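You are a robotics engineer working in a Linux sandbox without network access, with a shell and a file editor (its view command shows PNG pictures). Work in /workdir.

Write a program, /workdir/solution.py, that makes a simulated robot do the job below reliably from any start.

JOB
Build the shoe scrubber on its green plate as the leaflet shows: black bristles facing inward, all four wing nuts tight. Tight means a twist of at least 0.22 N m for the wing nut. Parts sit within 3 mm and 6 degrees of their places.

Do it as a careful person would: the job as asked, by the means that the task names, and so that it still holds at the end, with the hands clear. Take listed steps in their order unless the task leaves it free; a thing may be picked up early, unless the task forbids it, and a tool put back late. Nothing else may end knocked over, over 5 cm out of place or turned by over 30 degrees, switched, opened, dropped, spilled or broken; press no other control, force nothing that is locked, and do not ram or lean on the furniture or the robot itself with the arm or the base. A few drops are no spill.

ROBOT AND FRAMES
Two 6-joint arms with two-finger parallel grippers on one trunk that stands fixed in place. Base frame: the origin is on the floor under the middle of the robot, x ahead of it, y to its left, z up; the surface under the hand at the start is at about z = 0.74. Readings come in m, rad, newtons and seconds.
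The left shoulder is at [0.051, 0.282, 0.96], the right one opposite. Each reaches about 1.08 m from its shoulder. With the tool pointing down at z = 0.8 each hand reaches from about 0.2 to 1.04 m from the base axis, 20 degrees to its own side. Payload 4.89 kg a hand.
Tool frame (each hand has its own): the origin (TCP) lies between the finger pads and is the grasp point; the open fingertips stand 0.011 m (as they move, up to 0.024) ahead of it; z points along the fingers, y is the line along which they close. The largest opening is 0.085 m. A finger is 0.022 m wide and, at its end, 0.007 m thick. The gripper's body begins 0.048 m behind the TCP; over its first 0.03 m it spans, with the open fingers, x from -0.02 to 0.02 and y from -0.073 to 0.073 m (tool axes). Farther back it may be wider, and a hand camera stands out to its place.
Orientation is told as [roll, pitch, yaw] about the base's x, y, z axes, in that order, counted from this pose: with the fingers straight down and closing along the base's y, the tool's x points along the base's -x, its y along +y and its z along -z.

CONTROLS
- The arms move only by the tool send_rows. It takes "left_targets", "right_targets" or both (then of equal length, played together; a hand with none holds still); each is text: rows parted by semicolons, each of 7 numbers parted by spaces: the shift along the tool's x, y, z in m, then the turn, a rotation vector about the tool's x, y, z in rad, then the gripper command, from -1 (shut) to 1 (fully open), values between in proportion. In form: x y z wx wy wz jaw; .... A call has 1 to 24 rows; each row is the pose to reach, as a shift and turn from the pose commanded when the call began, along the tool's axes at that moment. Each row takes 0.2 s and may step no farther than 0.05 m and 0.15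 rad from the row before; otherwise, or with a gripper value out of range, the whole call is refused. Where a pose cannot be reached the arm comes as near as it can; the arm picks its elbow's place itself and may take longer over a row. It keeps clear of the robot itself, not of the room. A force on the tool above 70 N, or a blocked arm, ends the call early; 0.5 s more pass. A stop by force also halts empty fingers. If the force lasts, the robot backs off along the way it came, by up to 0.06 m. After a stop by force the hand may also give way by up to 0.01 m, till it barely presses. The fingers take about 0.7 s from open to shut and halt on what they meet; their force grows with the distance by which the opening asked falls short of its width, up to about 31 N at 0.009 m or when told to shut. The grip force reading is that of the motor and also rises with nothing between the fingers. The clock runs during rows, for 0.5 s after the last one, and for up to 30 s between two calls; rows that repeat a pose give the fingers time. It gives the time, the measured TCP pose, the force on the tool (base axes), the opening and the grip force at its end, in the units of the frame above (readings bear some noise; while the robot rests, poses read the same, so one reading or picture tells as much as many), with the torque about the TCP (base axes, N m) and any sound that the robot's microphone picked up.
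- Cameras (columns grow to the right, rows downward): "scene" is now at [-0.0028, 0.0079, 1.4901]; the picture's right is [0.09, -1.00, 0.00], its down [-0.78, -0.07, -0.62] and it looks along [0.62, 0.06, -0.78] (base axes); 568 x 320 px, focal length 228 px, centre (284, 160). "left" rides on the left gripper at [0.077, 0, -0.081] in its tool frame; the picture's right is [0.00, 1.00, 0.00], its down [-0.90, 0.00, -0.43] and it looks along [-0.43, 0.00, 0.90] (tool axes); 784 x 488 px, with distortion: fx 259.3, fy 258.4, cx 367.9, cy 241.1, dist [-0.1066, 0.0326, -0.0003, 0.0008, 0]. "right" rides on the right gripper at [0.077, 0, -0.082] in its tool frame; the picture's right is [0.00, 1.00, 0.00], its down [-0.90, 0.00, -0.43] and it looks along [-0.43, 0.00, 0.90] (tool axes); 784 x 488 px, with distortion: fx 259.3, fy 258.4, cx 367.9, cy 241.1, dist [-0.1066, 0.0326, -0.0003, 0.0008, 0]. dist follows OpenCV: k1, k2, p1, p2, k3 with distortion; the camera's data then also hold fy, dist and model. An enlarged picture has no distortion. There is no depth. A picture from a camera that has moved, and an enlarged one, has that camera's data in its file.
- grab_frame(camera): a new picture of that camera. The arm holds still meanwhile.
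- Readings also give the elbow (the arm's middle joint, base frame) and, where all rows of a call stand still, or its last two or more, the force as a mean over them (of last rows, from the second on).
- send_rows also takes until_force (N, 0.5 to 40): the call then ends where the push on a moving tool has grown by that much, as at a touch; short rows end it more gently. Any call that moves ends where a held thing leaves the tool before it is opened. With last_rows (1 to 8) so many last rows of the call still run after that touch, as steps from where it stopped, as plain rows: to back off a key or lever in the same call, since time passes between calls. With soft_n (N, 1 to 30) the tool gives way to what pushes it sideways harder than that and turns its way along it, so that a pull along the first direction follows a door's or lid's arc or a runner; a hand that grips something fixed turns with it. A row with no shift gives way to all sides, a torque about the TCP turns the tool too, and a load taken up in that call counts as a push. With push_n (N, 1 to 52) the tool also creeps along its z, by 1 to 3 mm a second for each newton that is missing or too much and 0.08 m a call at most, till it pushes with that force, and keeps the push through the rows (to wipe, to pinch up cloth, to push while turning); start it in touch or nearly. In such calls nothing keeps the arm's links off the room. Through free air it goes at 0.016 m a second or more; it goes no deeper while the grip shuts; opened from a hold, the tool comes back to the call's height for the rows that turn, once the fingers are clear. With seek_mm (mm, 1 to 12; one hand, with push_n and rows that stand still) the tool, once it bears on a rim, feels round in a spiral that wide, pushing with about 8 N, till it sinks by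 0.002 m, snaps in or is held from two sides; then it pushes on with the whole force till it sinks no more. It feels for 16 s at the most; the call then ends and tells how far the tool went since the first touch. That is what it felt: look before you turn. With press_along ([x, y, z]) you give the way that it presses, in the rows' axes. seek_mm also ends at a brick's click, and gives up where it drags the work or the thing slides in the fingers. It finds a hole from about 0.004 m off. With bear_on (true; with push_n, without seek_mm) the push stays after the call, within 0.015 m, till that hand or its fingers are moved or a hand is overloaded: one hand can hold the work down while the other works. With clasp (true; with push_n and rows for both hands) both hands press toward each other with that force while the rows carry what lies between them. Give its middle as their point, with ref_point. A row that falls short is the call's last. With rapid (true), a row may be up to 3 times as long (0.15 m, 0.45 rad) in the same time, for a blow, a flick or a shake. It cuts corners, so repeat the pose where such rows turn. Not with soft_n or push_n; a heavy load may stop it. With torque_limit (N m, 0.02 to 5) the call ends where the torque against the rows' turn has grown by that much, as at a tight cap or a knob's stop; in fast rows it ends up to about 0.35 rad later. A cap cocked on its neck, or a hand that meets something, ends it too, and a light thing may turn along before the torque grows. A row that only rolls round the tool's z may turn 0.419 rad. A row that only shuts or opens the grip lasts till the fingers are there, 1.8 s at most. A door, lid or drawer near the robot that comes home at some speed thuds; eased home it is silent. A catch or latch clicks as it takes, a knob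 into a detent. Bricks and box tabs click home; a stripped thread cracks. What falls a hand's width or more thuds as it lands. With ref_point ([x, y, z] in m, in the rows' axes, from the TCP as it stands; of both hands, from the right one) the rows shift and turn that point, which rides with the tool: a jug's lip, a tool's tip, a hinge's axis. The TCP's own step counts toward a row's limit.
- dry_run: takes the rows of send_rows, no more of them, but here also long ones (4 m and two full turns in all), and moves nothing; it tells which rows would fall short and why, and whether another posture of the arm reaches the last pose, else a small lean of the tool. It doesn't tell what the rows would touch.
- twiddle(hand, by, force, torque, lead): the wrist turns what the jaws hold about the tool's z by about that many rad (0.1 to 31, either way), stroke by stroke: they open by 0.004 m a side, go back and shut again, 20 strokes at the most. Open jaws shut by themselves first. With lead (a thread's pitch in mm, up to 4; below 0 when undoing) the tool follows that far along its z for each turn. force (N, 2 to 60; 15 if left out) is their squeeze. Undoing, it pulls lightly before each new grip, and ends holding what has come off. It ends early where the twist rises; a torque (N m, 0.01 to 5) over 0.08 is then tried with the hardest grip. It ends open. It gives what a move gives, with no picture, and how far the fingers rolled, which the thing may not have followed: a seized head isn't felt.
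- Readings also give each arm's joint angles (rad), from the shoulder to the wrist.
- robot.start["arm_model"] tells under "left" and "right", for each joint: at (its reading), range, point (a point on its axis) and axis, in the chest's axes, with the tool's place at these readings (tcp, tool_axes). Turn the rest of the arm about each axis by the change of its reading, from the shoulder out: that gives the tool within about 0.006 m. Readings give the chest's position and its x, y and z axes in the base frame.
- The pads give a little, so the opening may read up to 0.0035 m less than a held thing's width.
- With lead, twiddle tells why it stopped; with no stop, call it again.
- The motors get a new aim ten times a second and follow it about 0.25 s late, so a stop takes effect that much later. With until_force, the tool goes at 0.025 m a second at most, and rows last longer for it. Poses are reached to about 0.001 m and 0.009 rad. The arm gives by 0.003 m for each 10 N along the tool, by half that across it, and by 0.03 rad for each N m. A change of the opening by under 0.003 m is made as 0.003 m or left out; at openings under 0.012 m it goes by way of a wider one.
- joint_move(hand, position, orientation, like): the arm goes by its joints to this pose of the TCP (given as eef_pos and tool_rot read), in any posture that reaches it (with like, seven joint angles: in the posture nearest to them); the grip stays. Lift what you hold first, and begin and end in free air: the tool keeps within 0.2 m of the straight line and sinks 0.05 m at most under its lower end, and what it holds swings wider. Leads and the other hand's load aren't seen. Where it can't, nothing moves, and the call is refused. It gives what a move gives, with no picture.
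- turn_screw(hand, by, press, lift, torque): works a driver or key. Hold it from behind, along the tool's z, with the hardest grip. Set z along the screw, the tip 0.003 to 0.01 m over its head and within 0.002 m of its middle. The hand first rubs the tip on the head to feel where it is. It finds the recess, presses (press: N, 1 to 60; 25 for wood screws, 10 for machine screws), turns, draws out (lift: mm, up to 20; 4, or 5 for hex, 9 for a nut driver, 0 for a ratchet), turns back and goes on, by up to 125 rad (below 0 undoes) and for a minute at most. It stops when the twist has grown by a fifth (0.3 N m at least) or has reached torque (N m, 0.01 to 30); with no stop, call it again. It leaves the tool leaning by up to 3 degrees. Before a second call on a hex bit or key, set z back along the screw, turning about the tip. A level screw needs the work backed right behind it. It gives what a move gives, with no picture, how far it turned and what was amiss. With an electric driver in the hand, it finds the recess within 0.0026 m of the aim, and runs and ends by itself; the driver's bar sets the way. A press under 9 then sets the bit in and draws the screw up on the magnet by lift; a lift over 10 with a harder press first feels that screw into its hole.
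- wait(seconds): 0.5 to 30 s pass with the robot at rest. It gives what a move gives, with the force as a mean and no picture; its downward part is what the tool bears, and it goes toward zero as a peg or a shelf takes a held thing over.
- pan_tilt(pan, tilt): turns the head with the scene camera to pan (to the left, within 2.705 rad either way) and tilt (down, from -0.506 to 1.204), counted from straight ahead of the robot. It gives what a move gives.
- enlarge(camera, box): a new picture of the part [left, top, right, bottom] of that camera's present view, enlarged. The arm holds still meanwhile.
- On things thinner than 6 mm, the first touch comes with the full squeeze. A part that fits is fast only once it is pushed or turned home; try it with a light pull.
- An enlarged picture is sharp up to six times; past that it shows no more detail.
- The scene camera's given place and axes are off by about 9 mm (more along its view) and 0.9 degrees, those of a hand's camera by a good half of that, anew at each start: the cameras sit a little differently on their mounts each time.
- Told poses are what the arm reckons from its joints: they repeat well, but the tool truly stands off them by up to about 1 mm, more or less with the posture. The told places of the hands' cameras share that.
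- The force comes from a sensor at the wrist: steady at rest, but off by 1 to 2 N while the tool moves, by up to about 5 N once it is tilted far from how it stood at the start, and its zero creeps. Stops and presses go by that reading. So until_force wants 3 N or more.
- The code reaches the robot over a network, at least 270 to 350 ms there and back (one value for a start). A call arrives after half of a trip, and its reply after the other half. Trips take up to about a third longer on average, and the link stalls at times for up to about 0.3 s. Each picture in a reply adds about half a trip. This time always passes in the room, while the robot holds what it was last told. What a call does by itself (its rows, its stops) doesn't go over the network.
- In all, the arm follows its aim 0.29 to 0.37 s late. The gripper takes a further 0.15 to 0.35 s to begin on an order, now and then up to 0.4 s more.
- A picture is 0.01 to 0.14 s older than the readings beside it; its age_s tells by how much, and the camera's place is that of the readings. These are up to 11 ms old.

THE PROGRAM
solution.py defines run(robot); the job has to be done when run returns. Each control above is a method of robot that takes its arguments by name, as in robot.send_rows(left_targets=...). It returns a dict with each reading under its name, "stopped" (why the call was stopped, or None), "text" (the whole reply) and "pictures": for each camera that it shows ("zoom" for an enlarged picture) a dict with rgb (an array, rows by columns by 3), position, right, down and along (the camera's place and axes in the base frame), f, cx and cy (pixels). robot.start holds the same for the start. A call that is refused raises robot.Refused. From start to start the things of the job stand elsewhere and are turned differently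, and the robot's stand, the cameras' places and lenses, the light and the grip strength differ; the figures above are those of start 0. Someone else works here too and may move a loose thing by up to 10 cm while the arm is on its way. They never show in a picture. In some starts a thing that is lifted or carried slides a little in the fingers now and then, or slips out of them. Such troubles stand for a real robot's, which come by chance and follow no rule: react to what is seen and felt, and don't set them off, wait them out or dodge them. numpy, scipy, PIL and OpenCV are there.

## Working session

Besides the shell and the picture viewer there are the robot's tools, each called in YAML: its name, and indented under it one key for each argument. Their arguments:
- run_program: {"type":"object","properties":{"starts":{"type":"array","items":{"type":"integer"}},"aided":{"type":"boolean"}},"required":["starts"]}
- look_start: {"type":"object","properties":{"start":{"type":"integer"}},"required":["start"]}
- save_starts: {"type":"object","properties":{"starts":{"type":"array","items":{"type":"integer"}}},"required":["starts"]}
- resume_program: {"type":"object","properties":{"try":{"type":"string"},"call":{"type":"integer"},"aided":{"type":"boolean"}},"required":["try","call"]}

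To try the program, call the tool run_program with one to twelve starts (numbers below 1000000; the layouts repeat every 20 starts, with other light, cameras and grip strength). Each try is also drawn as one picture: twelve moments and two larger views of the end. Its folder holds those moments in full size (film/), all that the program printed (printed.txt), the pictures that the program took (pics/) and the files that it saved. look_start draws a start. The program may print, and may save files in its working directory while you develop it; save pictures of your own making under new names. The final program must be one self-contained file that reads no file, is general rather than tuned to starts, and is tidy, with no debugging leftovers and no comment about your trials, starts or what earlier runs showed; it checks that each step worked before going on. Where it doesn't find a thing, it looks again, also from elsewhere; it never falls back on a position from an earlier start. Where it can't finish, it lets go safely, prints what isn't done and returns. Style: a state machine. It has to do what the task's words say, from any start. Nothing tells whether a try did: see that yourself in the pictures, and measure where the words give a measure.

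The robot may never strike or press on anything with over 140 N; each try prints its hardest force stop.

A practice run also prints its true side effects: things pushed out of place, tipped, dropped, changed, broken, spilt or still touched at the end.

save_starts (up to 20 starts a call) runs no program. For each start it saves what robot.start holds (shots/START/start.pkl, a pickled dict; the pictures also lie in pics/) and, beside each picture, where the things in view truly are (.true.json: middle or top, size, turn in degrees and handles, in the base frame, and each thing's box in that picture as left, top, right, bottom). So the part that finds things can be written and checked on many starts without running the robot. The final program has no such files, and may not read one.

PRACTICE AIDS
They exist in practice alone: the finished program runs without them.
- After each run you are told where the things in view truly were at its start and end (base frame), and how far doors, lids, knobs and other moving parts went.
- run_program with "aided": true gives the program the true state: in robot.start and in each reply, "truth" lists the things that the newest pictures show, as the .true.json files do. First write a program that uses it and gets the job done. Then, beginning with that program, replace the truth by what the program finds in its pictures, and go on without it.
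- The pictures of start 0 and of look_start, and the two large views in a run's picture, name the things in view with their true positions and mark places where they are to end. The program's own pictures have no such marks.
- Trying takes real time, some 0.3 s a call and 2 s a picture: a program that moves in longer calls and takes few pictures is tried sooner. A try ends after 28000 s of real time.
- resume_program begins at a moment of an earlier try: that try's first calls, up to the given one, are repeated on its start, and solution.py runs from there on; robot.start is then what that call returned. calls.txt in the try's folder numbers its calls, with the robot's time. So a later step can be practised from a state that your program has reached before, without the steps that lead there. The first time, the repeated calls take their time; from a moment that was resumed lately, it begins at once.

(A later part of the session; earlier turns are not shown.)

```bash
cd /workdir; cat dev/p1_shapes.py dev/p2_vision.py
```

```text
"""Builds the shoe scrubber: red brushes, scraper bars, sleeves, side brushes, wing nuts.

Poses are 4 x 4 matrices in the base frame, lengths are metres (shapes are drawn in mm).
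"""
from contextlib import suppress
from functools import cached_property, lru_cache

import cv2
import numpy as np
from scipy.optimize import least_squares
from scipy.spatial.transform import Rotation

MM = 0.001
PI = np.pi
X, Y, Z = np.eye(3)
TABLE = 0.74


class Trouble(Exception):
    """A step did not go as planned; the state machine decides what to do about it."""


# ---------------------------------------------------------------- poses

def frame(rotation=np.eye(3), place=(0, 0, 0)):
    pose = np.eye(4)
    pose[:3, :3], pose[:3, 3] = rotation, place
    return pose


def shift(*place):
    return frame(place=np.ravel(place))


def turn(vector):
    return frame(Rotation.from_rotvec(vector).as_matrix())


def apply(pose, points):
    return np.asarray(points) @ pose[:3, :3].T + pose[:3, 3]


def inverse(pose):
    return np.linalg.inv(pose)


def twist(pose):
    """Shift and rotation vector of a pose, as six numbers."""
    return np.r_[pose[:3, 3], Rotation.from_matrix(pose[:3, :3]).as_rotvec()]


def untwist(six):
    return shift(six[:3]) @ turn(six[3:])


def gap(a, b):
    """Distance and angle between two poses."""
    six = twist(inverse(a) @ b)
    return np.linalg.norm(six[:3]), np.linalg.norm(six[3:])


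def about(point, vector):
    """A turn about an axis through the point."""
    return shift(point) @ turn(vector) @ shift(-np.asarray(point))


def unit(v):
    return v / np.maximum(np.linalg.norm(v, axis=-1, keepdims=True), 1e-12)


def grid(*axes):
    return np.stack(np.meshgrid(*axes, indexing='ij'), -1).reshape(-1, len(axes))


DOWN = frame(np.diag([-1.0, 1.0, -1.0]))


# ---------------------------------------------------------------- shapes

class Prism:
    """A convex outline (mm, anticlockwise) drawn out from z0 to z1."""

    def __init__(self, outline, z0, z1, colour=None, pose=np.eye(4), smooth=False, sharpness=1.0):
        self.outline = np.array(outline, float) * MM
        self.z0, self.z1, self.pose = z0 * MM, z1 * MM, pose
        self.colour, self.smooth, self.sharpness = colour, smooth, sharpness
        count = len(self.outline)
        low, high = (np.c_[self.outline, np.full(count, z)] for z in (self.z0, self.z1))
        self.low, self.high = apply(pose, low), apply(pose, high)
        sides = np.cross(unit(np.roll(low, -1, 0) - low), Z)
        self.normals = np.vstack([sides, -Z, Z]) @ pose[:3, :3].T
        self.offsets = np.sum(self.normals * np.vstack([self.low, self.low[0], self.high[0]]), 1)

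    def edges(self, step):
        """Rows of point, tangent, both faces' normals, smooth flag and weight."""
        rows, count = [], len(self.outline)
        for i in range(count):
            j = (i + 1) % count
            for a, b, face, smooth in ((self.low[i], self.low[j], count, False),
                                       (self.high[i], self.high[j], count + 1, False),
                                       (self.low[j], self.high[j], j, self.smooth)):
                n = max(1, round(np.linalg.norm(b - a) / step))
                for k in range(n):
                    rows.append(np.r_[a + (b - a) * (k + 0.5) / n, unit(b - a), self.normals[i],
                                      self.normals[face], smooth, self.sharpness])
        return np.array(rows)

    def faces(self, step):
        """Rows of point and normal, spread over the surface."""
        rows, count = [], len(self.outline)

        def spread(a, b):
            n = max(1, round(np.max(np.abs(b - a)) / step))
            return a + np.multiply.outer((np.arange(n) + 0.5) / n, b - a)
        for i in range(count):
            for p in spread(self.outline[i], self.outline[(i + 1) % count]):
                rows += [np.r_[apply(self.pose, np.r_[p, z]), self.normals[i]]
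                         for z in spread(self.z0, self.z1)]
        for p in grid(*map(spread, self.outline.min(0), self.outline.max(0))):
            for z, face in ((self.z0, count), (self.z1, count + 1)):
                point = apply(self.pose, np.r_[p, z])
                if np.all(self.normals @ point - self.offsets < 1e-6):
                    rows.append(np.r_[point, self.normals[face]])
        return np.array(rows)

    def span(self, origins, ways, shrink=0.0):
        """Where the lines origin + t * way enter and leave the prism."""
        rate = ways @ self.normals.T
        rate = np.where(np.abs(rate) < 1e-9, 1e-9, rate)
        t = (self.offsets - shrink - origins @ self.normals.T) / rate
        return np.where(rate < 0, t, -np.inf).max(1), np.where(rate > 0, t, np.inf).min(1)


def box(x0, x1, y0, y1, z0, z1, colour=None, **more):
    return Prism([(x0, y0), (x1, y0), (x1, y1), (x0, y1)], z0, z1, colour, **more)


def rod(x, y, radius, z0, z1, colour=None, sides=24, **more):
    angles = np.arange(sides) * 2 * PI / sides
    radius = radius * 2 / (1 + np.cos(PI / sides))
    outline = np.c_[x + radius * np.cos(angles), y + radius * np.sin(angles)]
    return Prism(outline, z0, z1, colour, smooth=True, **more)


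def ring(x, y, z, radius, facing=1, weight=1.0, count=20):
    """Edge rows of a circle (mm) that lies in a face, such as a hole's rim."""
    angles = (np.arange(count) + 0.5) * 2 * PI / count
    out = np.c_[np.cos(angles), np.sin(angles), np.zeros(count)]
    tail = np.tile(np.r_[facing * Z, facing * Z, 0, weight], (count, 1))
    return np.c_[(np.array([x, y, z]) + radius * out) * MM, np.cross(Z, out), tail]


class Shape:
    """A rigid thing made of prisms, with sample points on its edges and faces."""

    def __init__(self, prisms, rings=(), step=4 * MM):
        self.prisms = prisms
        self.corners = np.vstack([np.vstack([p.low, p.high]) for p in prisms])
        self.middle = (self.corners.min(0) + self.corners.max(0)) / 2
        self.radius = np.linalg.norm(self.corners - self.middle, axis=1).max()
        edges = np.vstack([p.edges(step) for p in prisms])
        a, b, c = (self.contains(edges[:, :3] + 0.1 * MM * (i * edges[:, 6:9] + j * edges[:, 9:12]))
                   for i, j in ((1, 1), (1, -1), (-1, 1)))
        self.edges = np.vstack([edges[(a == (b | c)) & ~(b & c) | (edges[:, 12] > 0)], *rings])
        faces = [p.faces(1.5 * step) for p in prisms]
        self.faces = np.vstack(faces)
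        self.colours = np.concatenate([[p.colour] * len(f) for p, f in zip(prisms, faces)])

    def contains(self, points, margin=0.0):
        return np.any([np.all(points @ p.normals.T - p.offsets < margin, 1) for p in self.prisms], 0)

    def hides(self, points, eye):
        """Which points this shape hides from the eye (all in the shape's frame)."""
        hidden = np.zeros(len(points), bool)
        ways = unit(eye - points)
        near = np.linalg.norm(np.cross(self.middle - points, ways), axis=1) < self.radius
        if near.any():
            points, ways = points[near], ways[near]
            reach = np.linalg.norm(eye - points, axis=1)
            for prism in self.prisms:
                enter, leave = prism.span(points, ways, 0.15 * MM)
                hidden[near] |= (enter < leave) & (leave > 0) & (enter < reach)
        return hidden


UPRIGHT = turn(X * PI / 2)      # makes a prism's outline stand in the x-z plane
ACROSS = frame(np.array([Y, Z, X]).T)      # the same for the y-z plane
STUDS = [(x, y) for x in (-93, 93) for y in (-83, 83)]
PINS = [(x, y) for x in (0, -50, 50) for y in (-83, 83)]
PLATE_TOP, PIN_TOP, COLLAR_TOP, STUD_TOP = 10, 17, 18, 98
WING = [(6.3, 3.0), (11.5, 4.5), (19.2, 12.3), (19.2, 18.5), (17, 21.4), (11.5, 20.7), (6.3, 11.5)]


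def plate_outline():
    arc = np.linspace(0, PI / 2, 5)
    return [(sx * 110 + 10 * np.cos(a + k * PI / 2), sy * 98 + 10 * np.sin(a + k * PI / 2))
            for k, (sx, sy) in enumerate(((1, 1), (-1, 1), (-1, -1), (1, -1))) for a in arc]


SHAPES = {
    'plate': Shape(
        [Prism(plate_outline(), 0, PLATE_TOP, 'green', smooth=True, sharpness=0.3)]
        + [rod(x, y, 11, PLATE_TOP, COLLAR_TOP, 'green', 16, sharpness=0.3) for x, y in STUDS]
        + [rod(x, y, 4, COLLAR_TOP, STUD_TOP - 2.5, 'steel', 16, sharpness=0.6) for x, y in STUDS]
        + [rod(x, y, 4, PLATE_TOP, PIN_TOP - 2, 'steel', 12, sharpness=0.1) for x, y in PINS],
        [ring(x, y, STUD_TOP, 3) for x, y in STUDS] + [ring(x, y, PIN_TOP, 2.8) for x, y in PINS],
        step=8 * MM),
    'tray': Shape(
        [box(-140, 140, -125, 125, 0, 9, 'board')]
        + [rod(-110, y, 3.5, 9, 21, 'board', 8, sharpness=0.1) for y in (-93, -31, 31, 93)], step=8 * MM),
    'red brush': Shape(
        [box(-71, 71, -16, 16, 0, 20, 'wood', sharpness=0.6), box(-96, -71, -16, 16, 0, 7, 'wood'),
         box(71, 96, -16, 16, 0, 7, 'wood'), box(-66, 66, -13, 13, 20, 40, 'red', sharpness=0.05)],
        [ring(x, 0, z, 4.5, facing) for x in (-83, 83) for z, facing in ((7, 1), (0, -1))]),
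    'scraper bar': Shape(
        [box(-106, 106, -10, 10, 0, 4, 'steel'), box(-45, 45, -2, 2, 4, 34, 'steel')],
        [ring(x, 0, z, 4.6, facing) for x in (-93, 93) for z, facing in ((4, 1), (0, -1))]),
    'sleeve': Shape(
        [rod(0, 0, 9.4, 0, 30, 'black', 32)],
        [ring(0, 0, z, 4.6, facing, 0.7) for z, facing in ((30, 1), (0, -1))], step=2 * MM),
    'side brush': Shape(
        [box(-100, 100, -13, 13, 0, 30, 'wood'), box(-65, 65, 13, 40, 4, 26, 'black', sharpness=0.05)],
        [ring(x, 0, z, 4.6, facing) for x in (-83, 83) for z, facing in ((30, 1), (0, -1))]),
    'wing nut': Shape(
        [rod(0, 0, 7.7, 0, 11.5, 'brass', 32)]
        + [Prism(WING, -1.7, 1.7, 'brass', turn(Z * a) @ UPRIGHT) for a in (0, PI)],
        [ring(0, 0, z, 4.6, facing, 0.5) for z, facing in ((11.5, 1), (0, -1))], step=1.5 * MM),
}


def fingertip(width):
    """How far the fingertips stand ahead of the TCP at this opening."""
    return np.sqrt(0.0575 ** 2 - (width / 2 - 0.0055) ** 2) - 0.033


@lru_cache(maxsize=None)
def gripper(opening):
    """Prisms of the fingers and of the rest of the hand at this opening (whole mm)."""
    half, tip = opening / 2, fingertip(opening * MM) / MM
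    pad = [(-11, tip - 37.5), (11, tip - 37.5), (11, tip - 3), (8, tip), (-8, tip), (-11, tip - 3)]
    elbow = (66 + half / 10, -60 - 0.7 * half)
    link = [(half, tip - 39), (min(half, 10), -75), (elbow[0], elbow[1] - 8), elbow,
            (half + 33, tip - 43), (half + 14, tip - 37)]
    link = cv2.convexHull(np.float32(link))[:, 0]
    fingers, hand = [], []
    for side in (np.eye(4), turn(Z * PI)):
        fingers.append(Prism(pad, -half - 7, -half, pose=side @ UPRIGHT))
        fingers.append(box(-7, 7, half + 7, half + 14, tip - 38, tip - 6, pose=side))
        hand.append(Prism(link, -17, 17, pose=side @ ACROSS))
    camera = [(65, -93), (75, -115), (100, -103), (90, -81)]
    hand += [box(-20, 20, -36, 36, -100, -47), rod(0, 0, 39, -200, -99, sides=12),
             box(-54, -30, -15, 15, -119, -81), Prism(camera, -14, 14, pose=UPRIGHT)]
    return fingers, hand


@lru_cache(maxsize=None)
def gripper_outline(opening):
    """The part of the hand that stands in its own camera's picture."""
    fingers, hand = gripper(opening)
    return Shape(fingers + hand[:3], step=0.1)


# ---------------------------------------------------------------- pictures

# Bounds of log(red / green), log(blue / green) and log(green), each counted from the table's.
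COLOURS = {
    'brass': ((0.05, 0.55), (-3.0, -0.6), (-2.0, 1.0)),
    'wood': ((0.24, 0.48), (-0.6, -0.28), (-1.7, 0.5)),
    'red': ((0.3, 1.5), (-0.45, 0.1), (-3.5, -0.7)),
    'black': ((-0.11, 0.2), (-0.24, 0.15), (-3.5, -0.6)),
    'board': ((0.1, 0.24), (-0.38, -0.13), (-0.9, 0.7)),
    'green': ((-1.0, -0.12), (-0.5, -0.1), (-1.6, 0.3)),
    'steel': ((-0.3, 0.16), (-0.23, 0.08), (-1.1, 1.0)),
    'paper': ((0.035, 0.17), (-0.17, 0.0), (0.1, 1.2)),
    'table': ((-0.06, 0.035), (-0.035, 0.06), (-0.9, 0.5)),
}


def told_pose(picture):
    u, _, v = np.linalg.svd(np.array([picture['right'], picture['down'], picture['along']]).T)
    return frame(u @ v, picture['position'])


class Camera:
    """A camera with what calibration finds: fix mends its mount, bias the frame that its place is told in."""

    def __init__(self, robot, name):
        self.robot, self.name = robot, name
        self.lens = robot.start['pictures'][name]
        self.fix, self.bias = np.eye(4), np.eye(4)
        self.table_colour = None

    def pixels(self, pose, points):
        """Where points lie in the camera's plain, distorted picture."""
        local = apply(inverse(pose), points)
        flat = local[:, :2] / np.maximum(local[:, 2:], 0.02)
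        squared = np.minimum(np.sum(flat ** 2, 1, keepdims=True), 4)
        k1, k2 = self.lens.get('dist', (0, 0))[:2]
        flat = flat * (1 + k1 * squared + k2 * squared ** 2)
        return flat * (self.lens['f'], self.lens.get('fy', self.lens['f'])) + (self.lens['cx'], self.lens['cy'])

    def enlarge(self, pose, points, margin):
        size = np.array(self.lens['rgb'].shape[1::-1], float)
        padded = (np.reshape(points, (-1, 1, 3)) + margin * np.vstack([np.eye(3), -np.eye(3)])).reshape(-1, 3)
        pixels = np.clip(self.pixels(pose @ self.fix, padded), 0, size)
        low, high = pixels.min(0), pixels.max(0)
        half = size / 2 * max(np.max((high - low) / size), 1 / 6)
        middle = np.clip((low + high) / 2, half, size - half)
        area = [int(round(v)) for v in (*(middle - half), *(middle + half))]
        return Shot(self.robot.enlarge(camera=self.name, box=area)['pictures']['zoom'], self)

    def learn_table(self, shot, plate):
        """Takes the table's colour from the bare stretch in front of the plate."""
        pixels = shot.project(plate[:3, 3] + grid(np.linspace(-0.27, -0.16, 20), np.linspace(-0.12, 0.12, 30), [0]))
        if shot.holds(pixels).sum() < 50:
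            raise Trouble('the table in front of the plate is out of view')
        self.table_colour = np.median(sample(shot.rgb, pixels[None, shot.holds(pixels)])[0], 0)


class Shot:
    """An undistorted picture with the pose of its camera."""

    def __init__(self, picture, camera):
        self.rgb = np.float32(picture['rgb'])
        self.size = np.array(self.rgb.shape[1::-1])
        self.camera, self.told = camera, told_pose(picture)
        self.f, self.centre = picture['f'], np.array([picture['cx'], picture['cy']]) - 0.5
        self.screens = []

    @property
    def pose(self):
        return self.camera.bias @ self.told @ self.camera.fix

    def project(self, points):
        pose = self.pose
        local = (points - pose[:3, 3]) @ pose[:3, :3]
        return self.f * local[..., :2] / np.maximum(local[..., 2:], 1e-3) + self.centre

    def on_level(self, pixels, z):
        """The points at height z that these pixels show."""
        pose = self.pose
        rays = np.c_[(pixels - self.centre) / self.f, np.ones(len(pixels))] @ pose[:3, :3].T
        return pose[:3, 3] + rays * ((z - pose[2, 3]) / np.minimum(rays[:, 2:], -1e-3))
< truncated lines 344-345 >
...f pixel_size(self, point):
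        return np.linalg.norm(point - self.told[:3, 3], axis=-1) / self.f

    @property
    def table_pixel(self):
        return (self.told[2, 3] - TABLE) / self.f

    @cached_property
    def tones(self):
        return np.log(cv2.GaussianBlur(self.rgb, (0, 0), 0.8) + 20)

    @cached_property
    def grain(self):
        """The least step in tone that counts as an edge."""
        steps = np.linalg.norm(self.tones[::3, 2:] - self.tones[::3, :-2], axis=2)
        return max(0.04, 3.5 * np.median(steps))

    @cached_property
    def masks(self):
        """For each material, where the picture has its colour."""
        red, green, blue = np.log((cv2.GaussianBlur(self.rgb, (0, 0), 1.0) + 8)
                                  / (self.camera.table_colour + 8)).transpose(2, 0, 1)
        hues = np.dstack([red - green, blue - green, green])
        table = cv2.inRange(hues, *np.transpose(COLOURS['table'])) > 0
        if table.mean() > 0.05:
            hues[..., 2] -= np.percentile(green[table], 70)
        masks = {name: cv2.inRange(hues, *np.transpose(bounds)) // 255 for name, bounds in COLOURS.items()}
        near_brass = cv2.distanceTransform(1 - masks['brass'], cv2.DIST_L2, 3) < 0.01 / self.table_pixel
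        masks['brass'] |= near_brass & ((self.rgb[..., :2].min(2) > 238) | (hues[..., 1] < -0.5))
        return masks

    @cached_property
    def ridges(self):
        """For eight directions, how near each pixel is to an edge that faces that way."""
        dx, dy = (np.int16(250 * cv2.Sobel(self.tones, cv2.CV_32F, *order)) for order in ((1, 0), (0, 1)))
        edges = cv2.Canny(dx, dy, 350 * self.grain, 700 * self.grain, L2gradient=True) > 0
        dx, dy = np.float32(dx), np.float32(dy)
        facing = np.arctan2(np.sum(2 * dx * dy, 2), np.sum(dx ** 2 - dy ** 2, 2))
        slack = max(2.0, 1.2 * MM / self.table_pixel)
        away = [cv2.distanceTransform(np.uint8(~edges | (np.cos(facing - k * PI / 4) < 0.75)), cv2.DIST_L2, 3)
                for k in range(8)]
        return np.float16(np.exp(-np.square(np.minimum(away, 50) / slack)))

    def holds(self, pixels, border=3):
        return np.all((pixels >= border) & (pixels < self.size - 1 - border), -1)

    def sees(self, points, screens=()):
        """Which points are in the picture and not behind the hand or the given things."""
        seen = self.holds(self.project(points))
        for shape, pose in (*self.screens, *screens):
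            back = inverse(pose)
            seen[seen] = ~shape.hides(apply(back, points[seen]), apply(back, self.pose[:3, 3]))
        return seen


def sample(image, pixels):
    pixels = np.float32(pixels)
    return cv2.remap(image, pixels[..., 0], pixels[..., 1], cv2.INTER_LINEAR, borderMode=cv2.BORDER_REPLICATE)


def green_patch(shot, z):
    """Middle, sides and turn of the largest green area, taken to lie at height z."""
    red, green, blue = cv2.GaussianBlur(shot.rgb, (0, 0), 1.5).transpose(2, 0, 1) + 4
    mask = np.uint8((green > 1.25 * red) & (green > 1.08 * blue))
    outlines = cv2.findContours(cv2.morphologyEx(mask, cv2.MORPH_OPEN, np.ones((3, 3))),
                                cv2.RETR_EXTERNAL, cv2.CHAIN_APPROX_NONE)[0]
    if not outlines:
        return None
    points = shot.on_level(max(outlines, key=cv2.contourArea)[:, 0], z)
    middle, sides, angle = cv2.minAreaRect(np.float32(points[:, :2]))
    return np.array(middle), np.array(sides), np.radians(angle)


def disc_response(shot, centre, radius, reach, step):
    """How much like a bright level disc the places round the centre look."""
    count = round((reach + 2 * radius) / step)
    axis = np.arange(-count, count + 1) * step
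    points = centre + np.stack([*np.meshgrid(axis, axis), np.zeros((len(axis),) * 2)], -1)
    patch = sample(shot.rgb[..., 0], shot.project(points))
    inner = axis[np.abs(axis) < 1.7 * radius]
    depth = radius - np.hypot(*np.meshgrid(inner, inner))
    kernel = depth * np.exp(-(depth / max(0.0005, 2 * step)) ** 2)
    kernel = np.where(kernel > 0, kernel / kernel[kernel > 0].sum(), -kernel / kernel[kernel < 0].sum())
    keep = np.abs(axis) <= reach
    return cv2.filter2D(patch, -1, np.float32(kernel))[keep][:, keep], points[keep][:, keep] - centre


MARKS = np.array([(x, y, PIN_TOP) for x, y in PINS] + [(x, y, STUD_TOP) for x, y in STUDS]) * MM
SEAM = np.array([0.01, 0, 0.004])       # between the shut fingers, on the camera's side (tool frame)
MARK_RADII = [2.8 * MM] * len(PINS) + [3 * MM] * len(STUDS)


def find_marks(shot, plate, reach):
    """Pixels of the tops of pins and studs, as (index, pixel, contrast)."""
    marks = apply(plate, MARKS)
    seen = np.flatnonzero(shot.sees(marks))
    if reach > 0.003:
        seen = seen[seen < len(PINS)]
        if len(seen) < 4:
            return []
        answers = [disc_response(shot, marks[k], MARK_RADII[k], reach, 0.0005) for k in seen]
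        total = sum(cv2.dilate(np.sqrt(np.maximum(r, 0)), np.ones((7, 7))) for r, _ in answers)
        total = cv2.blur(total, (7, 7))
        marks = marks + answers[0][1].reshape(-1, 3)[total.argmax()]
    found = []
    for k in seen:
        response, offsets = disc_response(shot, marks[k], MARK_RADII[k], min(reach, 0.003), 0.0001)
        found.append((k, shot.project(marks[k] + offsets.reshape(-1, 3)[response.argmax()]), response.max()))
    return found


def rough_plate(shot):
    """The plate's pose in one picture of an uncalibrated camera; its pins tell which way it lies."""
    patch = green_patch(shot, TABLE + PLATE_TOP * MM)
    if not patch:
        raise Trouble('the plate is not under the hand')
    poses = [shift(*patch[0], TABLE) @ turn((patch[2] + yaw) * Z) for yaw in (0, PI / 2)]
    return max(poses, key=lambda pose: sum(contrast for _, _, contrast in find_marks(shot, pose, 0.02)))


def find_seam(shot, tool):
    """The pixel between the shut fingers: amid their grey pads, where the picture mirrors itself best."""
    step, reach = 0.05 * MM, 160
    points = SEAM + grid([0], np.arange(-2 * reach, 2 * reach + 1) * step, np.linspace(-0.008, 0.008, 17))
    tones = sample(shot.tones, shot.project(apply(tool, points)).reshape(-1, 17, 2)).mean((1, 2))
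    windows = np.lib.stride_tricks.sliding_window_view(tones, 2 * reach + 1)
    pads = np.abs(np.abs(np.arange(-reach, reach + 1) * step) - 3.3 * MM) < 2.5 * MM
    rough = np.argmax(windows[:, pads].mean(1) - windows[:, ~pads].mean(1))
    slopes = np.diff(windows)
    match = -np.sum(slopes * slopes[:, ::-1], 1) * (np.abs(np.arange(len(windows)) - rough) * step < MM)
    return shot.project(apply(tool, SEAM + (match.argmax() - reach) * step * Y))


def calibrate(camera, shots, plate, fingers, tool):
    """Finds the camera's true place from views of the plate and one of the shut fingers, taken at the pose tool.

    Returns the plate's pose and the misfit.
    """
    start, six, misfit = plate, twist(camera.fix), np.inf
    guess = np.zeros(4)

    def plate_at(v):
        return shift(v[:3]) @ start @ turn(v[3] * Z)
    for reach in (0.02, 0.002, 0.001):
        found = [find_marks(shot, plate, reach) for shot in shots]
        if min(map(len, found)) < 4:
            return plate, np.inf
        seam = find_seam(fingers, tool)

        def residuals(v):
            camera.fix = untwist(v[:6])
            marks, errors = apply(plate_at(v[6:]), MARKS), [v[:3] / 0.05, v[3:6] / 0.1]
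            errors.append([(fingers.project(apply(tool, SEAM)) - seam)[0] * (reach < 0.01)])
            for shot, hits in zip(shots, found):
                points = marks[[k for k, _, _ in hits]]
                scale = np.linalg.norm(points - shot.told[:3, 3], axis=1, keepdims=True) / shot.f / MM
                errors.append(((shot.project(points) - [pixel for _, pixel, _ in hits]) * scale).ravel())
            return np.concatenate(errors)
        result = least_squares(residuals, np.r_[six, guess], loss='soft_l1', f_scale=0.3, x_scale=MM)
        six, guess = result.x[:6], result.x[6:]
        plate, misfit = plate_at(guess), np.percentile(np.abs(residuals(result.x)[6:]), 80) * MM
    return plate, misfit


# ---------------------------------------------------------------- fitting shapes to pictures

def outline(shape, pose, shot, screens=()):
    """The edge points of a shape that a picture shows, their normals in it, weights, and which run lengthwise."""
    eye, edges = apply(inverse(pose), shot.pose[:3, 3]), shape.edges
    view = unit(eye - edges[:, :3])
    a, b = np.sum(view * edges[:, 6:9], 1), np.sum(view * edges[:, 9:12], 1)
    keep = np.where(edges[:, 12] > 0, a * b < 0, np.maximum(a, b) > 0.03)
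    keep[keep] = shot.sees(apply(pose, edges[keep, :3]), screens)
    keep[keep] = ~shape.hides(edges[keep, :3], eye)
    edges, crease = edges[keep], (np.minimum(a, b) > 0)[keep]
    points = apply(pose, edges[:, :3])
    along = shot.project(points + 0.1 * MM * edges[:, 3:6] @ pose[:3, :3].T) - shot.project(points)
    length = np.linalg.norm(along, axis=1) * shot.pixel_size(points) / (0.1 * MM)
    weights = edges[:, 13] * np.minimum(length, 1) * np.where(crease, 0.6, 1)
    return points, unit(along[:, ::-1] * (1, -1)), weights, np.abs(edges[:, 3]) > 0.99


def nearest_edges(shot, points, normals, reach):
    """How far (m) along the normals the likeliest edges lie, and how clear they are (0 to 1)."""
    size = shot.pixel_size(points)
    spread = np.maximum(reach / size, 1.0)[:, None]
    steps = np.linspace(-2.5, 2.5, int(np.clip(10 * np.median(spread), 11, 61)) | 1)
    line = shot.project(points)[:, None] + (spread * steps)[..., None] * normals[:, None]
    across, beside = normals[:, None], normals[:, None, ::-1] * (1.2, -1.2)
    slope = np.linalg.norm(sum(sample(shot.tones, line + across + k * beside)
                               - sample(shot.tones, line - across + k * beside) for k in (-1, 0, 1)), axis=2) / 3
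    left, middle, right = slope[:, :-2], slope[:, 1:-1], slope[:, 2:]
    clear = (middle >= left) * (middle > right) * np.clip(middle / shot.grain - 0.5, 0, None)
    rows = np.arange(len(points))
    best = np.argmax(np.minimum(clear, 12) ** 0.5 * np.exp(-steps[1:-1] ** 2 / 2), 1)
    left, middle, right = left[rows, best], middle[rows, best], right[rows, best]
    fine = np.clip((right - left) / np.maximum(4 * middle - 2 * left - 2 * right, 1e-6), -0.5, 0.5)
    return (steps[best + 1] + fine * (steps[1] - steps[0])) * spread[:, 0] * size, np.minimum(clear[rows, best], 1)


def fit(shape, pose, shots, doubt, axes=None, screens=(), reaches=(2.5, 2, 1.5, 1, 0.7, 0.5, 0.4)):
    """Moves a shape till its edges lie on those in the pictures, which may disagree a little.

    doubt gives the six expected errors of the pose along and about the axes (level ones if left out).
    Returns the pose and the share of the visible edges that the pictures bear out.
    """
    axes = shift(apply(pose, shape.middle)) if axes is None else axes
    local, back, share = inverse(axes) @ pose, inverse(axes), 0.0
    slack = [0.002 * np.linalg.norm(axes[:3, 3] - shot.told[:3, 3]) * (len(shots) > 1) + 1e-6 for shot in shots]
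    prior = np.diag(1 / np.square(np.r_[doubt, np.repeat(slack, 3)]))
    state = np.zeros(len(prior))
    for reach in np.array(reaches) * MM:
        normal, pull, met, shown = prior.copy(), -prior @ state, np.zeros(2), np.zeros(2)
        for k, shot in enumerate(shots):
            own = np.r_[0:6, 6 + 3 * k:9 + 3 * k]
            points, normals, weights, lengthwise = outline(shape, shift(state[own[6:]]) @ pose, shot, screens)
            if len(points) < 5:
                continue
            errors, clear = nearest_edges(shot, points, normals, reach)
            ways, rays, along = normals @ shot.pose[:3, :2].T, points - shot.pose[:3, 3], shot.pose[:3, 2]
            ways = unit(ways - np.outer(np.sum(ways * rays, 1) / (rays @ along), along))
            turned = ways @ axes[:3, :3]
            rates = np.c_[turned, np.cross(apply(back, points) - state[:3], turned), ways]
            noise = np.maximum(reach, 0.8 * shot.pixel_size(points))
            trust = weights * clear / (1 + (errors / noise) ** 2) ** 2 / noise ** 2 / 4
            normal[np.ix_(own, own)] += rates.T @ (rates * trust[:, None])
            pull[own] += rates.T @ (errors * trust)
            met += np.bincount(lengthwise, weights * clear * (np.abs(errors) < 1.8 * noise), 2)
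            shown += np.bincount(lengthwise, weights, 2)
        state += np.linalg.solve(normal, pull)
        pose = axes @ untwist(state[:6]) @ local
        share = min(met.sum() / (shown.sum() + 1), met[0] / (shown[0] + 1) + 0.1)
    return pose, share


def surface(shape, pose, shot, screens=()):
    """The points of a shape's faces that a picture shows, with their materials."""
    eye, faces = apply(inverse(pose), shot.pose[:3, 3]), shape.faces
    keep = np.sum(unit(eye - faces[:, :3]) * faces[:, 3:], 1) > 0.3
    keep[keep] = ~shape.hides(faces[keep, :3], eye)
    keep[keep] = shot.sees(apply(pose, faces[keep, :3]), screens)
    return apply(pose, faces[keep, :3]), shape.colours[keep]


def look_up(shot, image, points, *layer):
    """The image's values where the points appear; nothing outside the picture."""
    pixels = shot.project(points)
    columns, rows = np.moveaxis(np.clip(pixels + 0.5, 0, shot.size - 1).astype(int), -1, 0)
    return image[(*layer, rows, columns)] * shot.holds(pixels, 0)


def likeness(shape, pose, shots, screens=()):
    """The share of a shape's visible surface that has the right colour, and the number of points tried."""
    right = tried = 0
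    for shot in shots:
        points, colours = surface(shape, pose, shot, screens)
        right += sum(look_up(shot, shot.masks[name], points[colours == name]).sum() for name in set(colours))
        tried += len(points)
    return right / max(tried, 1), tried


def search(shape, poses, shifts, shot, count):
    """The best few of the poses, each at its best shift, by edges and colours in one picture."""
    found = []
    for pose in poses:
        points, normals, weights, _ = outline(shape, pose, shot)
        faces, colours = surface(shape, pose, shot)
        if weights.sum() < 10 or len(faces) < 5:
            continue
        some = np.searchsorted(np.cumsum(weights), (np.arange(110) + 0.5) / 110 * weights.sum())
        facing = np.round(np.arctan2(normals[some, 1], normals[some, 0]) * 8 / PI).astype(int) % 8
        score = look_up(shot, shot.ridges, points[some] + shifts[:, None], facing).mean(1, np.float32)
        faces, colours = faces[::len(faces) // 50 + 1], colours[::len(faces) // 50 + 1]
        tint = sum(look_up(shot, shot.masks[name], faces[colours == name] + shifts[:, None]).sum(1)
                   for name in set(colours)) / len(faces)
        score *= tint
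        found.append((score.max(), shift(shifts[score.argmax()]) @ pose))
    return sorted(found, key=lambda pair: -pair[0])[:count]
```

```bash
cd /workdir; cat dev/p2b_find.py dev/p3_arm.py
```

```text
# ---------------------------------------------------------------- finding things

class Thing:
    def __init__(self, kind, pose):
        self.kind, self.shape, self.pose = kind, SHAPES[kind], pose
        self.failures, self.doubted = 0, False

    @property
    def middle(self):
        return apply(self.pose, self.shape.middle)

    @property
    def corners(self):
        return apply(self.pose, self.shape.corners)


def screens_of(things, but=None):
    return [(thing.shape, thing.pose) for thing in things if thing is not but and thing.kind != 'tray']


def top_of(things, places):
    """The height of the table or of the highest of the things at each place."""
    tops = np.full(len(places), TABLE)
    for thing in things:
        for prism in thing.shape.prisms:
            corners = apply(thing.pose, np.vstack([prism.low, prism.high]))[:, :2]
            near = np.all((places[:, :2] > corners.min(0)) & (places[:, :2] < corners.max(0)), 1)
            enter, leave = prism.span(apply(inverse(thing.pose), places[near] * (1, 1, 0)), thing.pose[2:3, :3])
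            tops[near] = np.maximum(tops[near], np.where(enter < leave, leave, 0))
    return tops


# The ways a part can lie, as turns from upright. A nut on its side mostly rolls till a wing touches down.
NUT_ROLLS = (0.307, -0.307)
RESTS = {
    'red brush': [turn(a * PI / 2 * X) for a in range(4)],
    'side brush': [turn(a * PI / 2 * X) for a in range(4)],
    'scraper bar': [turn(a * X) for a in (0, 1.83, -1.83)],
    'sleeve': [turn(a * PI / 2 * X) for a in range(2)],
    'wing nut': [np.eye(4), *(turn(PI / 2 * X) @ turn(a * Z) for a in (*NUT_ROLLS, 0)), turn(2.15 * X), turn(PI * X)],
}
TELLTALES = {'side brush': 'black', 'red brush': 'red', 'wing nut': 'brass', 'sleeve': 'black', 'scraper bar': 'steel'}
SMALL = ('sleeve', 'wing nut')


def resting(kind, rotation, place, level):
    """The pose of a thing, turned so, that touches a level with its middle over the place."""
    shape = SHAPES[kind]
    pose = rotation @ shift(-shape.middle)
    return shift(*place[:2], level - apply(pose, shape.corners)[:, 2].min()) @ pose


def rested(kind, pose):
    """The same pose, levelled where it is within the pictures' error of a way to rest."""
    middle = SHAPES[kind].middle
    if kind == 'sleeve':
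        pose = pose @ about(middle, PI * X * (pose[2, 2] < 0))
        pose = pose @ turn(-np.arctan2(pose[2, 0], pose[2, 1]) * Z * (pose[2, 2] < 0.9))
    for rest in RESTS[kind]:
        for up in (rest[2, :3], rest[2, :3] * (1, -1, 1)):
            if up @ pose[2, :3] > np.cos(0.035 if kind == 'scraper bar' else 0.06):
                return pose @ about(middle, np.cross(up, pose[2, :3]))
    return pose


def covered(shot, screens, grow):
    """The pixels that the hand and the known things take up."""
    mask = np.zeros(shot.rgb.shape[:2], np.uint8)
    for shape, pose in (*shot.screens, *screens):
        for prism in shape.prisms:
            pixels = np.clip(shot.project(apply(pose, np.vstack([prism.low, prism.high]))), -9000, 9000)
            cv2.fillConvexPoly(mask, cv2.convexHull(np.int32(pixels + 0.5)), 1)
    return cv2.dilate(mask, np.ones((2 * grow + 1,) * 2, np.uint8)) > 0


def blobs(kind, shot, masks, known):
    """Where patches of a kind's colour lie outside the masking things: place, direction and room for search."""
    shape, size = SHAPES[kind], shot.table_pixel
    mask = shot.masks[TELLTALES[kind]] & ~covered(shot, screens_of(masks), round(2.5 * MM / size))
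    width = round((2 if kind == 'wing nut' else 7) * MM / size) | 1
    mask = cv2.morphologyEx(mask, cv2.MORPH_CLOSE, np.ones((5, 5)))
    mask = cv2.morphologyEx(mask, cv2.MORPH_OPEN, np.ones((width, width)))
    least, most = {'wing nut': (80, 3000), 'sleeve': (120, 4000)}.get(kind, (1400, 20000))
    count, labels, stats, _ = cv2.connectedComponentsWithStats(mask)
    for k in range(1, count):
        if least < stats[k, 4] * (size / MM) ** 2 < most:
            pixels = np.argwhere(labels == k)[:, ::-1]
            ray = shot.on_level(np.tile(pixels.mean(0), (45, 1)), TABLE + np.arange(88, -1, -2)[:, None] * MM)
            level = ray[np.argmax(ray[:, 2] < top_of(known, ray) + MM), 2]
            points = shot.on_level(pixels, level + min(shape.middle[2], 0.02))
            spreads, axes = np.linalg.eigh(np.cov(points[:, :2].T))
            yield points.mean(0), np.arctan2(axes[1, 1], axes[0, 1]), np.sqrt(12 * spreads[::-1])


def streaks(shot, known):
    """Long straight edges beside grey that no known thing explains, told as blobs tells its patches."""
    busy = covered(shot, screens_of(known), 3)
    for tray in (thing for thing in known if thing.kind == 'tray'):
        rim = np.int32(shot.project(apply(tray.pose, tray.shape.prisms[0].high)))
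        busy |= cv2.polylines(np.zeros(busy.shape, np.uint8), [np.clip(rim, -9000, 9000)], True, 1, 7) > 0
    grey = np.uint8(np.clip(128 + 250 * (shot.tones[..., 2] - np.median(shot.tones[..., 2])) / 2, 0, 255))
    lines = cv2.createLineSegmentDetector().detect(grey)[0]
    plain = cv2.dilate(shot.masks['steel'] & ~shot.masks['table'], np.ones((5, 5)))
    for ends in () if lines is None else lines.reshape(-1, 2, 2):
        a, b = shot.on_level(ends, TABLE + 0.012)
        along = np.linspace(a, b, 20)
        if (0.04 < np.linalg.norm(b - a) < 0.225 and look_up(shot, busy, along).mean() < 0.4
                and look_up(shot, plain, along).mean() > 0.5):
            yield (a + b) / 2, np.arctan2(*(b - a)[1::-1]), np.array([np.linalg.norm(b - a), 0])


def settle(kind, pose, shots, screens, doubt=(0.004,) * 3 + (0.1,) * 3):
    """Fits a thing from a rough pose; returns its pose and how well the pictures bear it out (0 to 1)."""
    pose, share = fit(SHAPES[kind], pose, shots, doubt, screens=screens)
    return pose, share * likeness(SHAPES[kind], pose, shots, screens)[0]


def still_there(thing, shots, others):
    """Whether the pictures show a thing where it was, or do not show that place."""
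    pose, quality = settle(thing.kind, thing.pose, shots, screens_of(others))
    if quality > 0.55:
        thing.pose = rested(thing.kind, pose)
    return quality > 0.55 or likeness(thing.shape, thing.pose, shots, screens_of(others))[1] < 10


def identify(kind, clue, shots, known):
    """The likeliest pose of a thing of this kind at a clue, and how well the pictures bear it out."""
    place, way, (length, breadth) = clue
    shape, screens = SHAPES[kind], screens_of(known)
    if kind in SMALL:
        yaws = np.arange(0, PI if kind == 'sleeve' else 2 * PI, PI / 12)
        reach = [np.arange(-r, r, 0.0015) for r in (max(0.009, v / 2 - 0.005) for v in (length, breadth))]
    else:
        yaws = way + (np.array([0, -0.025, 0.025]) if kind == 'scraper bar' else
                      np.array([0, -0.05, 0.05, -0.1, 0.1]) if length > 2.2 * breadth else np.arange(0, PI, 0.06))
        along = (0.23 - length) / 2 if kind == 'scraper bar' else 0.012 + abs(length - 0.135) / 2
        reach = [np.arange(-along, along, 0.0025), np.arange(-0.027, 0.027, 0.0015)]
    shifts = apply(turn(way * Z), grid(*reach, [0]))
    ends = place + np.outer([-1, 1], [np.cos(way), np.sin(way), 0]) * shape.radius
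    shots = [shot for shot in shots if shot.sees(np.linspace(*ends, 5)).sum() > 1]
    if not shots:
        return None, 0
    best = max(shots, key=lambda shot: shot.sees(np.linspace(*ends, 9)).sum()
               - np.linalg.norm((place - shot.told[:3, 3])[:2]))
    levels, counts = np.unique(top_of(known, place + shifts).round(3), return_counts=True)
    levels = levels[np.argsort(-counts)[:2]]
    poses = [resting(kind, turn(yaw * Z) @ rest, place, level) for level in levels
             for k, rest in enumerate(RESTS[kind]) for yaw in (yaws[:1] if (kind, k) == ('sleeve', 0) else yaws)]
    tries = [settle(kind, pose, shots, screens) for score, pose in search(shape, poses, shifts, best, 4) if score > 0.2]
    return max(tries, key=lambda pair: pair[1], default=(None, 0))


def examine(thing, shots, known):
    """A roughly known thing's pose from close views, and how well they bear it out."""
    kind, middle = thing.kind, thing.shape.middle
    size = {'scraper bar': (0.21, 0), 'sleeve': (0, 0), 'wing nut': (0, 0)}.get(kind, (0.135, 0))
    tries = [settle(kind, thing.pose @ about(middle, roll * X), shots, screens_of(known)) for roll in (0, 0.17, -0.17)]
    tries.append(identify(kind, (thing.middle, np.arctan2(*thing.pose[1::-1, 0]), size), shots, known))
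    tries = [(rested(kind, pose), quality) for pose, quality in tries if quality > 0]
    return max(tries, key=lambda pair: pair[1] + 0.04 * (pair[0][2, 2] > 0.9999), default=(thing.pose, 0))


MAP_X, MAP_Y = np.arange(0.1, 1.3, 0.004), np.arange(-0.8, 0.85, 0.004)


def top_view(shots, colours, level):
    """For each colour, a map of the level: 1 where the sharpest pictures show it, nan where none looks."""
    places, votes, total = grid(MAP_X, MAP_Y, [level]), 0, 0
    for shot in shots:
        weight = look_up(shot, ~covered(shot, (), 4), places) / shot.table_pixel ** 2
        votes = votes + weight * np.array([look_up(shot, shot.masks[name], places) for name in colours])
        total = total + weight
    return (votes / np.where(total > 0, total, np.nan)).reshape(len(colours), len(MAP_X), -1)


def find_boards(kind, shots, screens=()):
    """The plates or trays that the pictures show as large patches of their colour."""
    shape, found = SHAPES[kind], []
    mask = np.uint8(top_view(shots, [shape.prisms[0].colour], TABLE + 0.009)[0] > 0.45)
    mask = cv2.morphologyEx(cv2.morphologyEx(mask, cv2.MORPH_OPEN, np.ones((2, 2))), cv2.MORPH_CLOSE, np.ones((7, 7)))
    for contour in cv2.findContours(mask, cv2.RETR_EXTERNAL, cv2.CHAIN_APPROX_SIMPLE)[0]:
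        middle, sides, angle = cv2.minAreaRect(np.float32([(MAP_X[i], MAP_Y[j]) for j, i in contour[:, 0]]))
        if min(sides) < 0.18 or max(sides) > 0.36:
            continue
        tries = []
        for yaw, size in ((np.radians(angle), sides), (np.radians(angle + 90), sides[::-1])):
            if kind == 'plate' or abs(np.cos(yaw)) > 0.7:
                rough = shift(*middle, TABLE) @ turn(((yaw + PI / 2) % PI - PI / 2) * Z)
                excess = np.array(size) / 2 - shape.corners.max(0)[:2]
                tries += [fit(shape, rough @ shift(corner), shots, (0.01, 0.01, 2e-4, 1e-3, 1e-3, 0.05),
                              screens=screens, reaches=(8, 6, 4, 2.5, 1.5, 1, 0.7))
                          for corner in grid(*[(-v, v) if abs(v) > 0.005 else (0,) for v in excess], [0])]
        pose, share = max(tries, key=lambda pair: pair[1])
        if share > 0.35:
            found.append(Thing(kind, pose))
    return found


def overlaps(thing, others):
    """Whether a thing would take up the same room as one of the others."""
    points = apply(thing.pose, thing.shape.faces[:, :3])
    return any(other.shape.contains(apply(inverse(other.pose), points), 0.002).mean() > 0.25 for other in others
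               if other.kind != 'tray' and np.linalg.norm(other.middle - thing.middle) < other.shape.radius + 0.02)


def find(kind, shots, known, allowed, most):
    """Up to so many further things of a kind, in places that are allowed; at last also on top of other things."""
    found, tried, guesses = [], [], []
    for everywhere, least in ((False, 0.7), (False, 0.7), (False, 0.7), (True, 0.7), (True, 0.55)):
        masks = [thing for thing in known + found
                 if not everywhere or thing.kind == 'tray' or TELLTALES.get(thing.kind) == TELLTALES[kind]]
        clues = [clue for shot in shots for clue in (streaks(shot, masks) if kind == 'scraper bar'
                                                     else blobs(kind, shot, masks, known)) if allowed(clue[0])]
        for clue in sorted(clues, key=lambda clue: -clue[2][0]):
            if (any(np.linalg.norm(clue[0] - place) < 0.006 for place in tried)
                    or any(thing.shape.contains(apply(inverse(thing.pose), [clue[0]]), 0.012)[0]
                           for quality, thing in guesses if quality > 0.7 and thing not in found)):
                continue
            tried.append(clue[0])
            pose, quality = identify(kind, clue, shots, known + found)
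            if quality > 0.55:
                guesses.append((quality, Thing(kind, rested(kind, pose))))
        for quality, thing in sorted(guesses, key=lambda pair: -pair[0]):
            if len(found) < most and quality > least and not overlaps(thing, known + found):
                found.append(thing)
        if len(found) == most:
            break
    return found


def find_on_posts(seat, plate, shots, known):
    """A part that has slid down over the seat's pins or studs by itself, in a list; else an empty one."""
    shape, poses = SHAPES[seat.kind], seat.poses(plate)[:12 if seat.kind == 'wing nut' else 1]
    heights = np.outer(np.arange(0, seat.drop, 0.002), Z)
    tries = [settle(seat.kind, pose, shots, screens_of(known))
             for shot in shots for score, pose in search(shape, poses, heights, shot, 1) if score > 0.3]
    pose, quality = max(tries, key=lambda pair: pair[1], default=(None, 0))
    return [Thing(seat.kind, pose)] if quality > 0.55 and not overlaps(Thing(seat.kind, pose), known[1:]) else []


# ---------------------------------------------------------------- arms

FULL_OPENING = 0.0852
DRIFT = np.repeat([0.001, 0.006], 3)      # how unsure a stop leaves the commanded pose; a larger miss is lag
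CAMERA_PLACE = (0.077, 0, -0.0817)      # in the tool's frame
LINK_RADII = np.array([0.055, 0.055, 0.055, 0.045, 0.045, 0.07])


class Arm:
    """One arm with its gripper and camera."""

    def __init__(self, robot, name):
        self.robot, self.name = robot, name
        self.side = 1 if name == 'left' else -1
        self.camera = Camera(robot, name)
        self.read(robot.start)
        self.aim, self.opening = self.pose, FULL_OPENING
        self.held = self.grip = self.in_hand = None
        self.park = shift(0.28, 0.41 * self.side, 1.1) @ DOWN
        eye = told_pose(robot.start['pictures'][name])
        self.mount = frame((inverse(self.pose) @ eye)[:3, :3], CAMERA_PLACE)
        self.stray = (eye - self.pose @ self.mount)[:3, 3]      # of the camera's told place from the tool's reading
        self.measure_links(robot.start['arm_model'][name], robot.start['chest position'])

    def measure_links(self, model, chest):
        point, axis = np.array(model['point']), np.array(model['axis'])
        wrist = point[5] + axis[5] * ((point[6] - point[5]) @ axis[5])
        self.base = point[0] + chest
        self.upper = np.linalg.norm(np.cross(point[3] - point[1], axis[1]))
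        self.fore = np.linalg.norm(np.cross(point[4] - point[3], axis[1]))
        self.knuckle = abs((wrist - point[4]) @ axis[5])
        self.offset = (wrist - point[0]) @ axis[1]
        self.tool = np.linalg.norm(model['tcp'] - wrist)
        self.limits = np.array(model['range'])[[0, 1, 3, 4, 5, 6]]

    def read(self, reading):
        tilt = Rotation.from_euler('xyz', reading[self.name + '_tool_rot']).as_matrix()
        self.reading, self.told = reading, frame(tilt, reading[self.name + '_eef_pos']) @ DOWN

    @property
    def pose(self):
        return self.camera.bias @ self.told

    @property
    def width(self):
        return self.reading[self.name + '_width']

    @property
    def force(self):
        return np.array(self.reading[self.name + '_ft_force'])

    @property
    def torque(self):
        return np.array(self.reading[self.name + '_torque'])

    @property
    def spin(self):
        """How far the wrist is rolled about the tool's z."""
        return -self.side * self.reading[self.name + '_joint angles'][6]

    def solve(self, poses):
        """Joint angles for a stack of poses, their room to the limits, and points along the arm."""
        place, tool_x, tool_z = poses[:, :3, 3], poses[:, :3, 0], poses[:, :3, 2]
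        wrist = place - self.tool * tool_z
        out = wrist - self.base
        away = np.maximum(np.hypot(out[:, 0], out[:, 1]), abs(self.offset) + 1e-6)
        heading = np.arctan2(out[:, 1], out[:, 0]) - np.arcsin(self.offset / away)
        ahead = np.c_[np.cos(heading), np.sin(heading), np.zeros(len(poses))]
        across = np.cross(Z, ahead)
        link = unit(np.cross(tool_z, across))
        end = out - self.knuckle * link
        far, high = np.sum(end * ahead, 1), end[:, 2]
        cosine = (far ** 2 + high ** 2 - self.upper ** 2 - self.fore ** 2) / (2 * self.upper * self.fore)
        elbow = np.arccos(np.clip(cosine, -1, 1))
        shoulder = np.arctan2(far, high) - np.arctan2(self.fore * np.sin(elbow),
                                                      self.upper + self.fore * np.cos(elbow))
        pitch = shoulder + elbow + PI / 2 - np.arctan2(np.sum(link * ahead, 1), link[:, 2])
        swing = PI / 2 + np.arcsin(np.clip(self.side * np.sum(tool_z * across, 1), -1, 1))
        roll = -self.side * np.arctan2(np.sum(np.cross(-link, tool_x) * tool_z, 1), np.sum(-link * tool_x, 1))
        joints = np.c_[-self.side * heading, shoulder, elbow, pitch, swing, roll]
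        room = np.minimum(joints - self.limits[:, 0], self.limits[:, 1] - joints)
        room[:, 2] = np.minimum(elbow - 0.25, 2.76 - elbow)
        room[:, 4] = 1.25 - np.abs(swing - PI / 2)
        first = wrist - self.knuckle * link
        bend = self.base + self.upper * (np.sin(shoulder)[:, None] * ahead + np.cos(shoulder)[:, None] * Z)
        second = first - self.offset * across
        points = np.stack([wrist, first, second, (3 * second + bend) / 4, (second + bend) / 2, bend], 1)
        return joints, room.min(1), points

    def attitude(self, joints):
        """The tool's rotation at these joint angles."""
        pan, shoulder, elbow, pitch, swing, roll = joints
        return (turn(-self.side * pan * Z) @ turn((shoulder + elbow - pitch) * Y)
                @ turn(self.side * (swing - PI / 2) * X) @ DOWN @ turn(-self.side * roll * Z))[:3, :3]

    def between(self, start, goal, step=0.035):
        """Poses along a straight line; the wrist turns the way that its joints allow."""
        first, last = self.solve(np.array([start, goal]))[0]
        way = goal[:3, 3] - start[:3, 3]
        swing = np.abs(last - first)[[0, 4, 5]].sum() + abs((last - first) @ [0, 1, 1, -1, 0, 0])
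        count = int(max(np.linalg.norm(way) / step, swing / 0.13 if gap(start, goal)[1] > 0.13 else 0)) + 1
        return [frame(self.attitude(first + (last - first) * k), start[:3, 3] + way * k)
                for k in np.arange(1, count) / count] + [goal]

    def rows(self, poses, openings):
        back, rows = inverse(self.aim), [np.zeros(7)]
        for pose, opening in zip(poses, openings):
            row = np.r_[twist(back @ pose), 2 * opening / FULL_OPENING - 1]
            if row[3:6] @ rows[-1][3:6] < -4:
                row[3:6] -= 2 * PI * unit(row[3:6])
            rows.append(row)
        return '; '.join(' '.join('%.5f' % v for v in row) for row in rows[1:])

    def send(self, poses, openings=None, **options):
        """Plays the poses; returns why the robot stopped early, or None."""
        openings = [self.opening] * len(poses) if openings is None else openings
        for k in range(0, len(poses), 24):
            rows = self.rows(poses[k:k + 24], openings[k:k + 24])
            self.read(self.robot.send_rows(**{self.name + '_targets': rows}, **options))
            self.aim, self.opening = poses[k:k + 24][-1], openings[k:k + 24][-1]
            miss = twist(inverse(self.aim) @ self.pose)
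            if self.reading['stopped'] or np.linalg.norm(miss[:3]) > 0.006 or np.linalg.norm(miss[3:]) > 0.04:
                if self.reading['stopped'] or np.linalg.norm(self.force) < 10:      # else it only gives under a load
                    self.aim = self.pose
                return self.reading['stopped'] or 'the arm fell short'
            self.aim = self.aim @ untwist(0.4 * np.clip(miss, -DRIFT, DRIFT))
        return None

    def follow(self, poses):
        """Goes through poses that should all be in free air."""
        stop = self.send(poses)
        if stop:
            raise Trouble(stop)

    def line(self, goal):
        self.follow(self.between(self.aim, goal))

    def feel(self, *goals, force=4):
        """Creeps through the goals; tells whether the hand met something first."""
        poses = [pose for a, b in zip((self.aim, *goals), goals) for pose in self.between(a, b, 0.005)]
        return self.send(poses, until_force=force) is not None

    def touch_down(self):
        """Creeps down toward the table; tells whether the hand or its load met something."""
        return self.feel(shift((TABLE - self.aim[2, 3]) * Z) @ self.aim)

    def seek(self):
        """Feels round in a small spiral till the held thing sinks over its post."""
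        self.send([self.aim] * 2, push_n=8, seek_mm=3)
        self.aim = self.pose

    def roll(self, angle, step, **options):
        """Turns the wrist about the tool's z; tells whether it was stopped."""
        angles = np.linspace(0, angle, int(abs(angle) / step) + 2)[1:]
        return self.send([self.aim @ turn(a * Z) for a in angles], **options) is not None

    def set_jaws(self, opening):
        self.send([self.aim], [min(opening, FULL_OPENING)])

    def shoot(self, points, margin=0.006):
        """An enlarged picture that takes in these points; the fingers and what they hold screen part of it."""
        shot = self.camera.enlarge(self.pose @ self.mount, points, margin)
        self.stray += (0.6, 0.6, 0.1) * ((shot.told @ inverse(self.mount) - self.told)[:3, 3] - self.stray)
        shot.told = shift(-self.stray) @ shot.told
        self.told = shot.told @ inverse(self.mount)       # steadier than the reading at the end of a move
        shot.screens = [(gripper_outline(round(self.width / MM)), self.pose)]
        shot.screens += [(self.held.shape, self.pose @ self.in_hand)] if self.held else []
        return shot

    def viewpoint(self, target, distance, rotation, lean):
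        """The tool pose whose camera sees the target clear of the fingers, from this distance."""
        way = rotation[:3, :3] @ (-np.sin(lean), 0, np.cos(lean))
        return frame(rotation[:3, :3], target - distance * way - rotation[:3, :3] @ self.mount[:3, 3])
```

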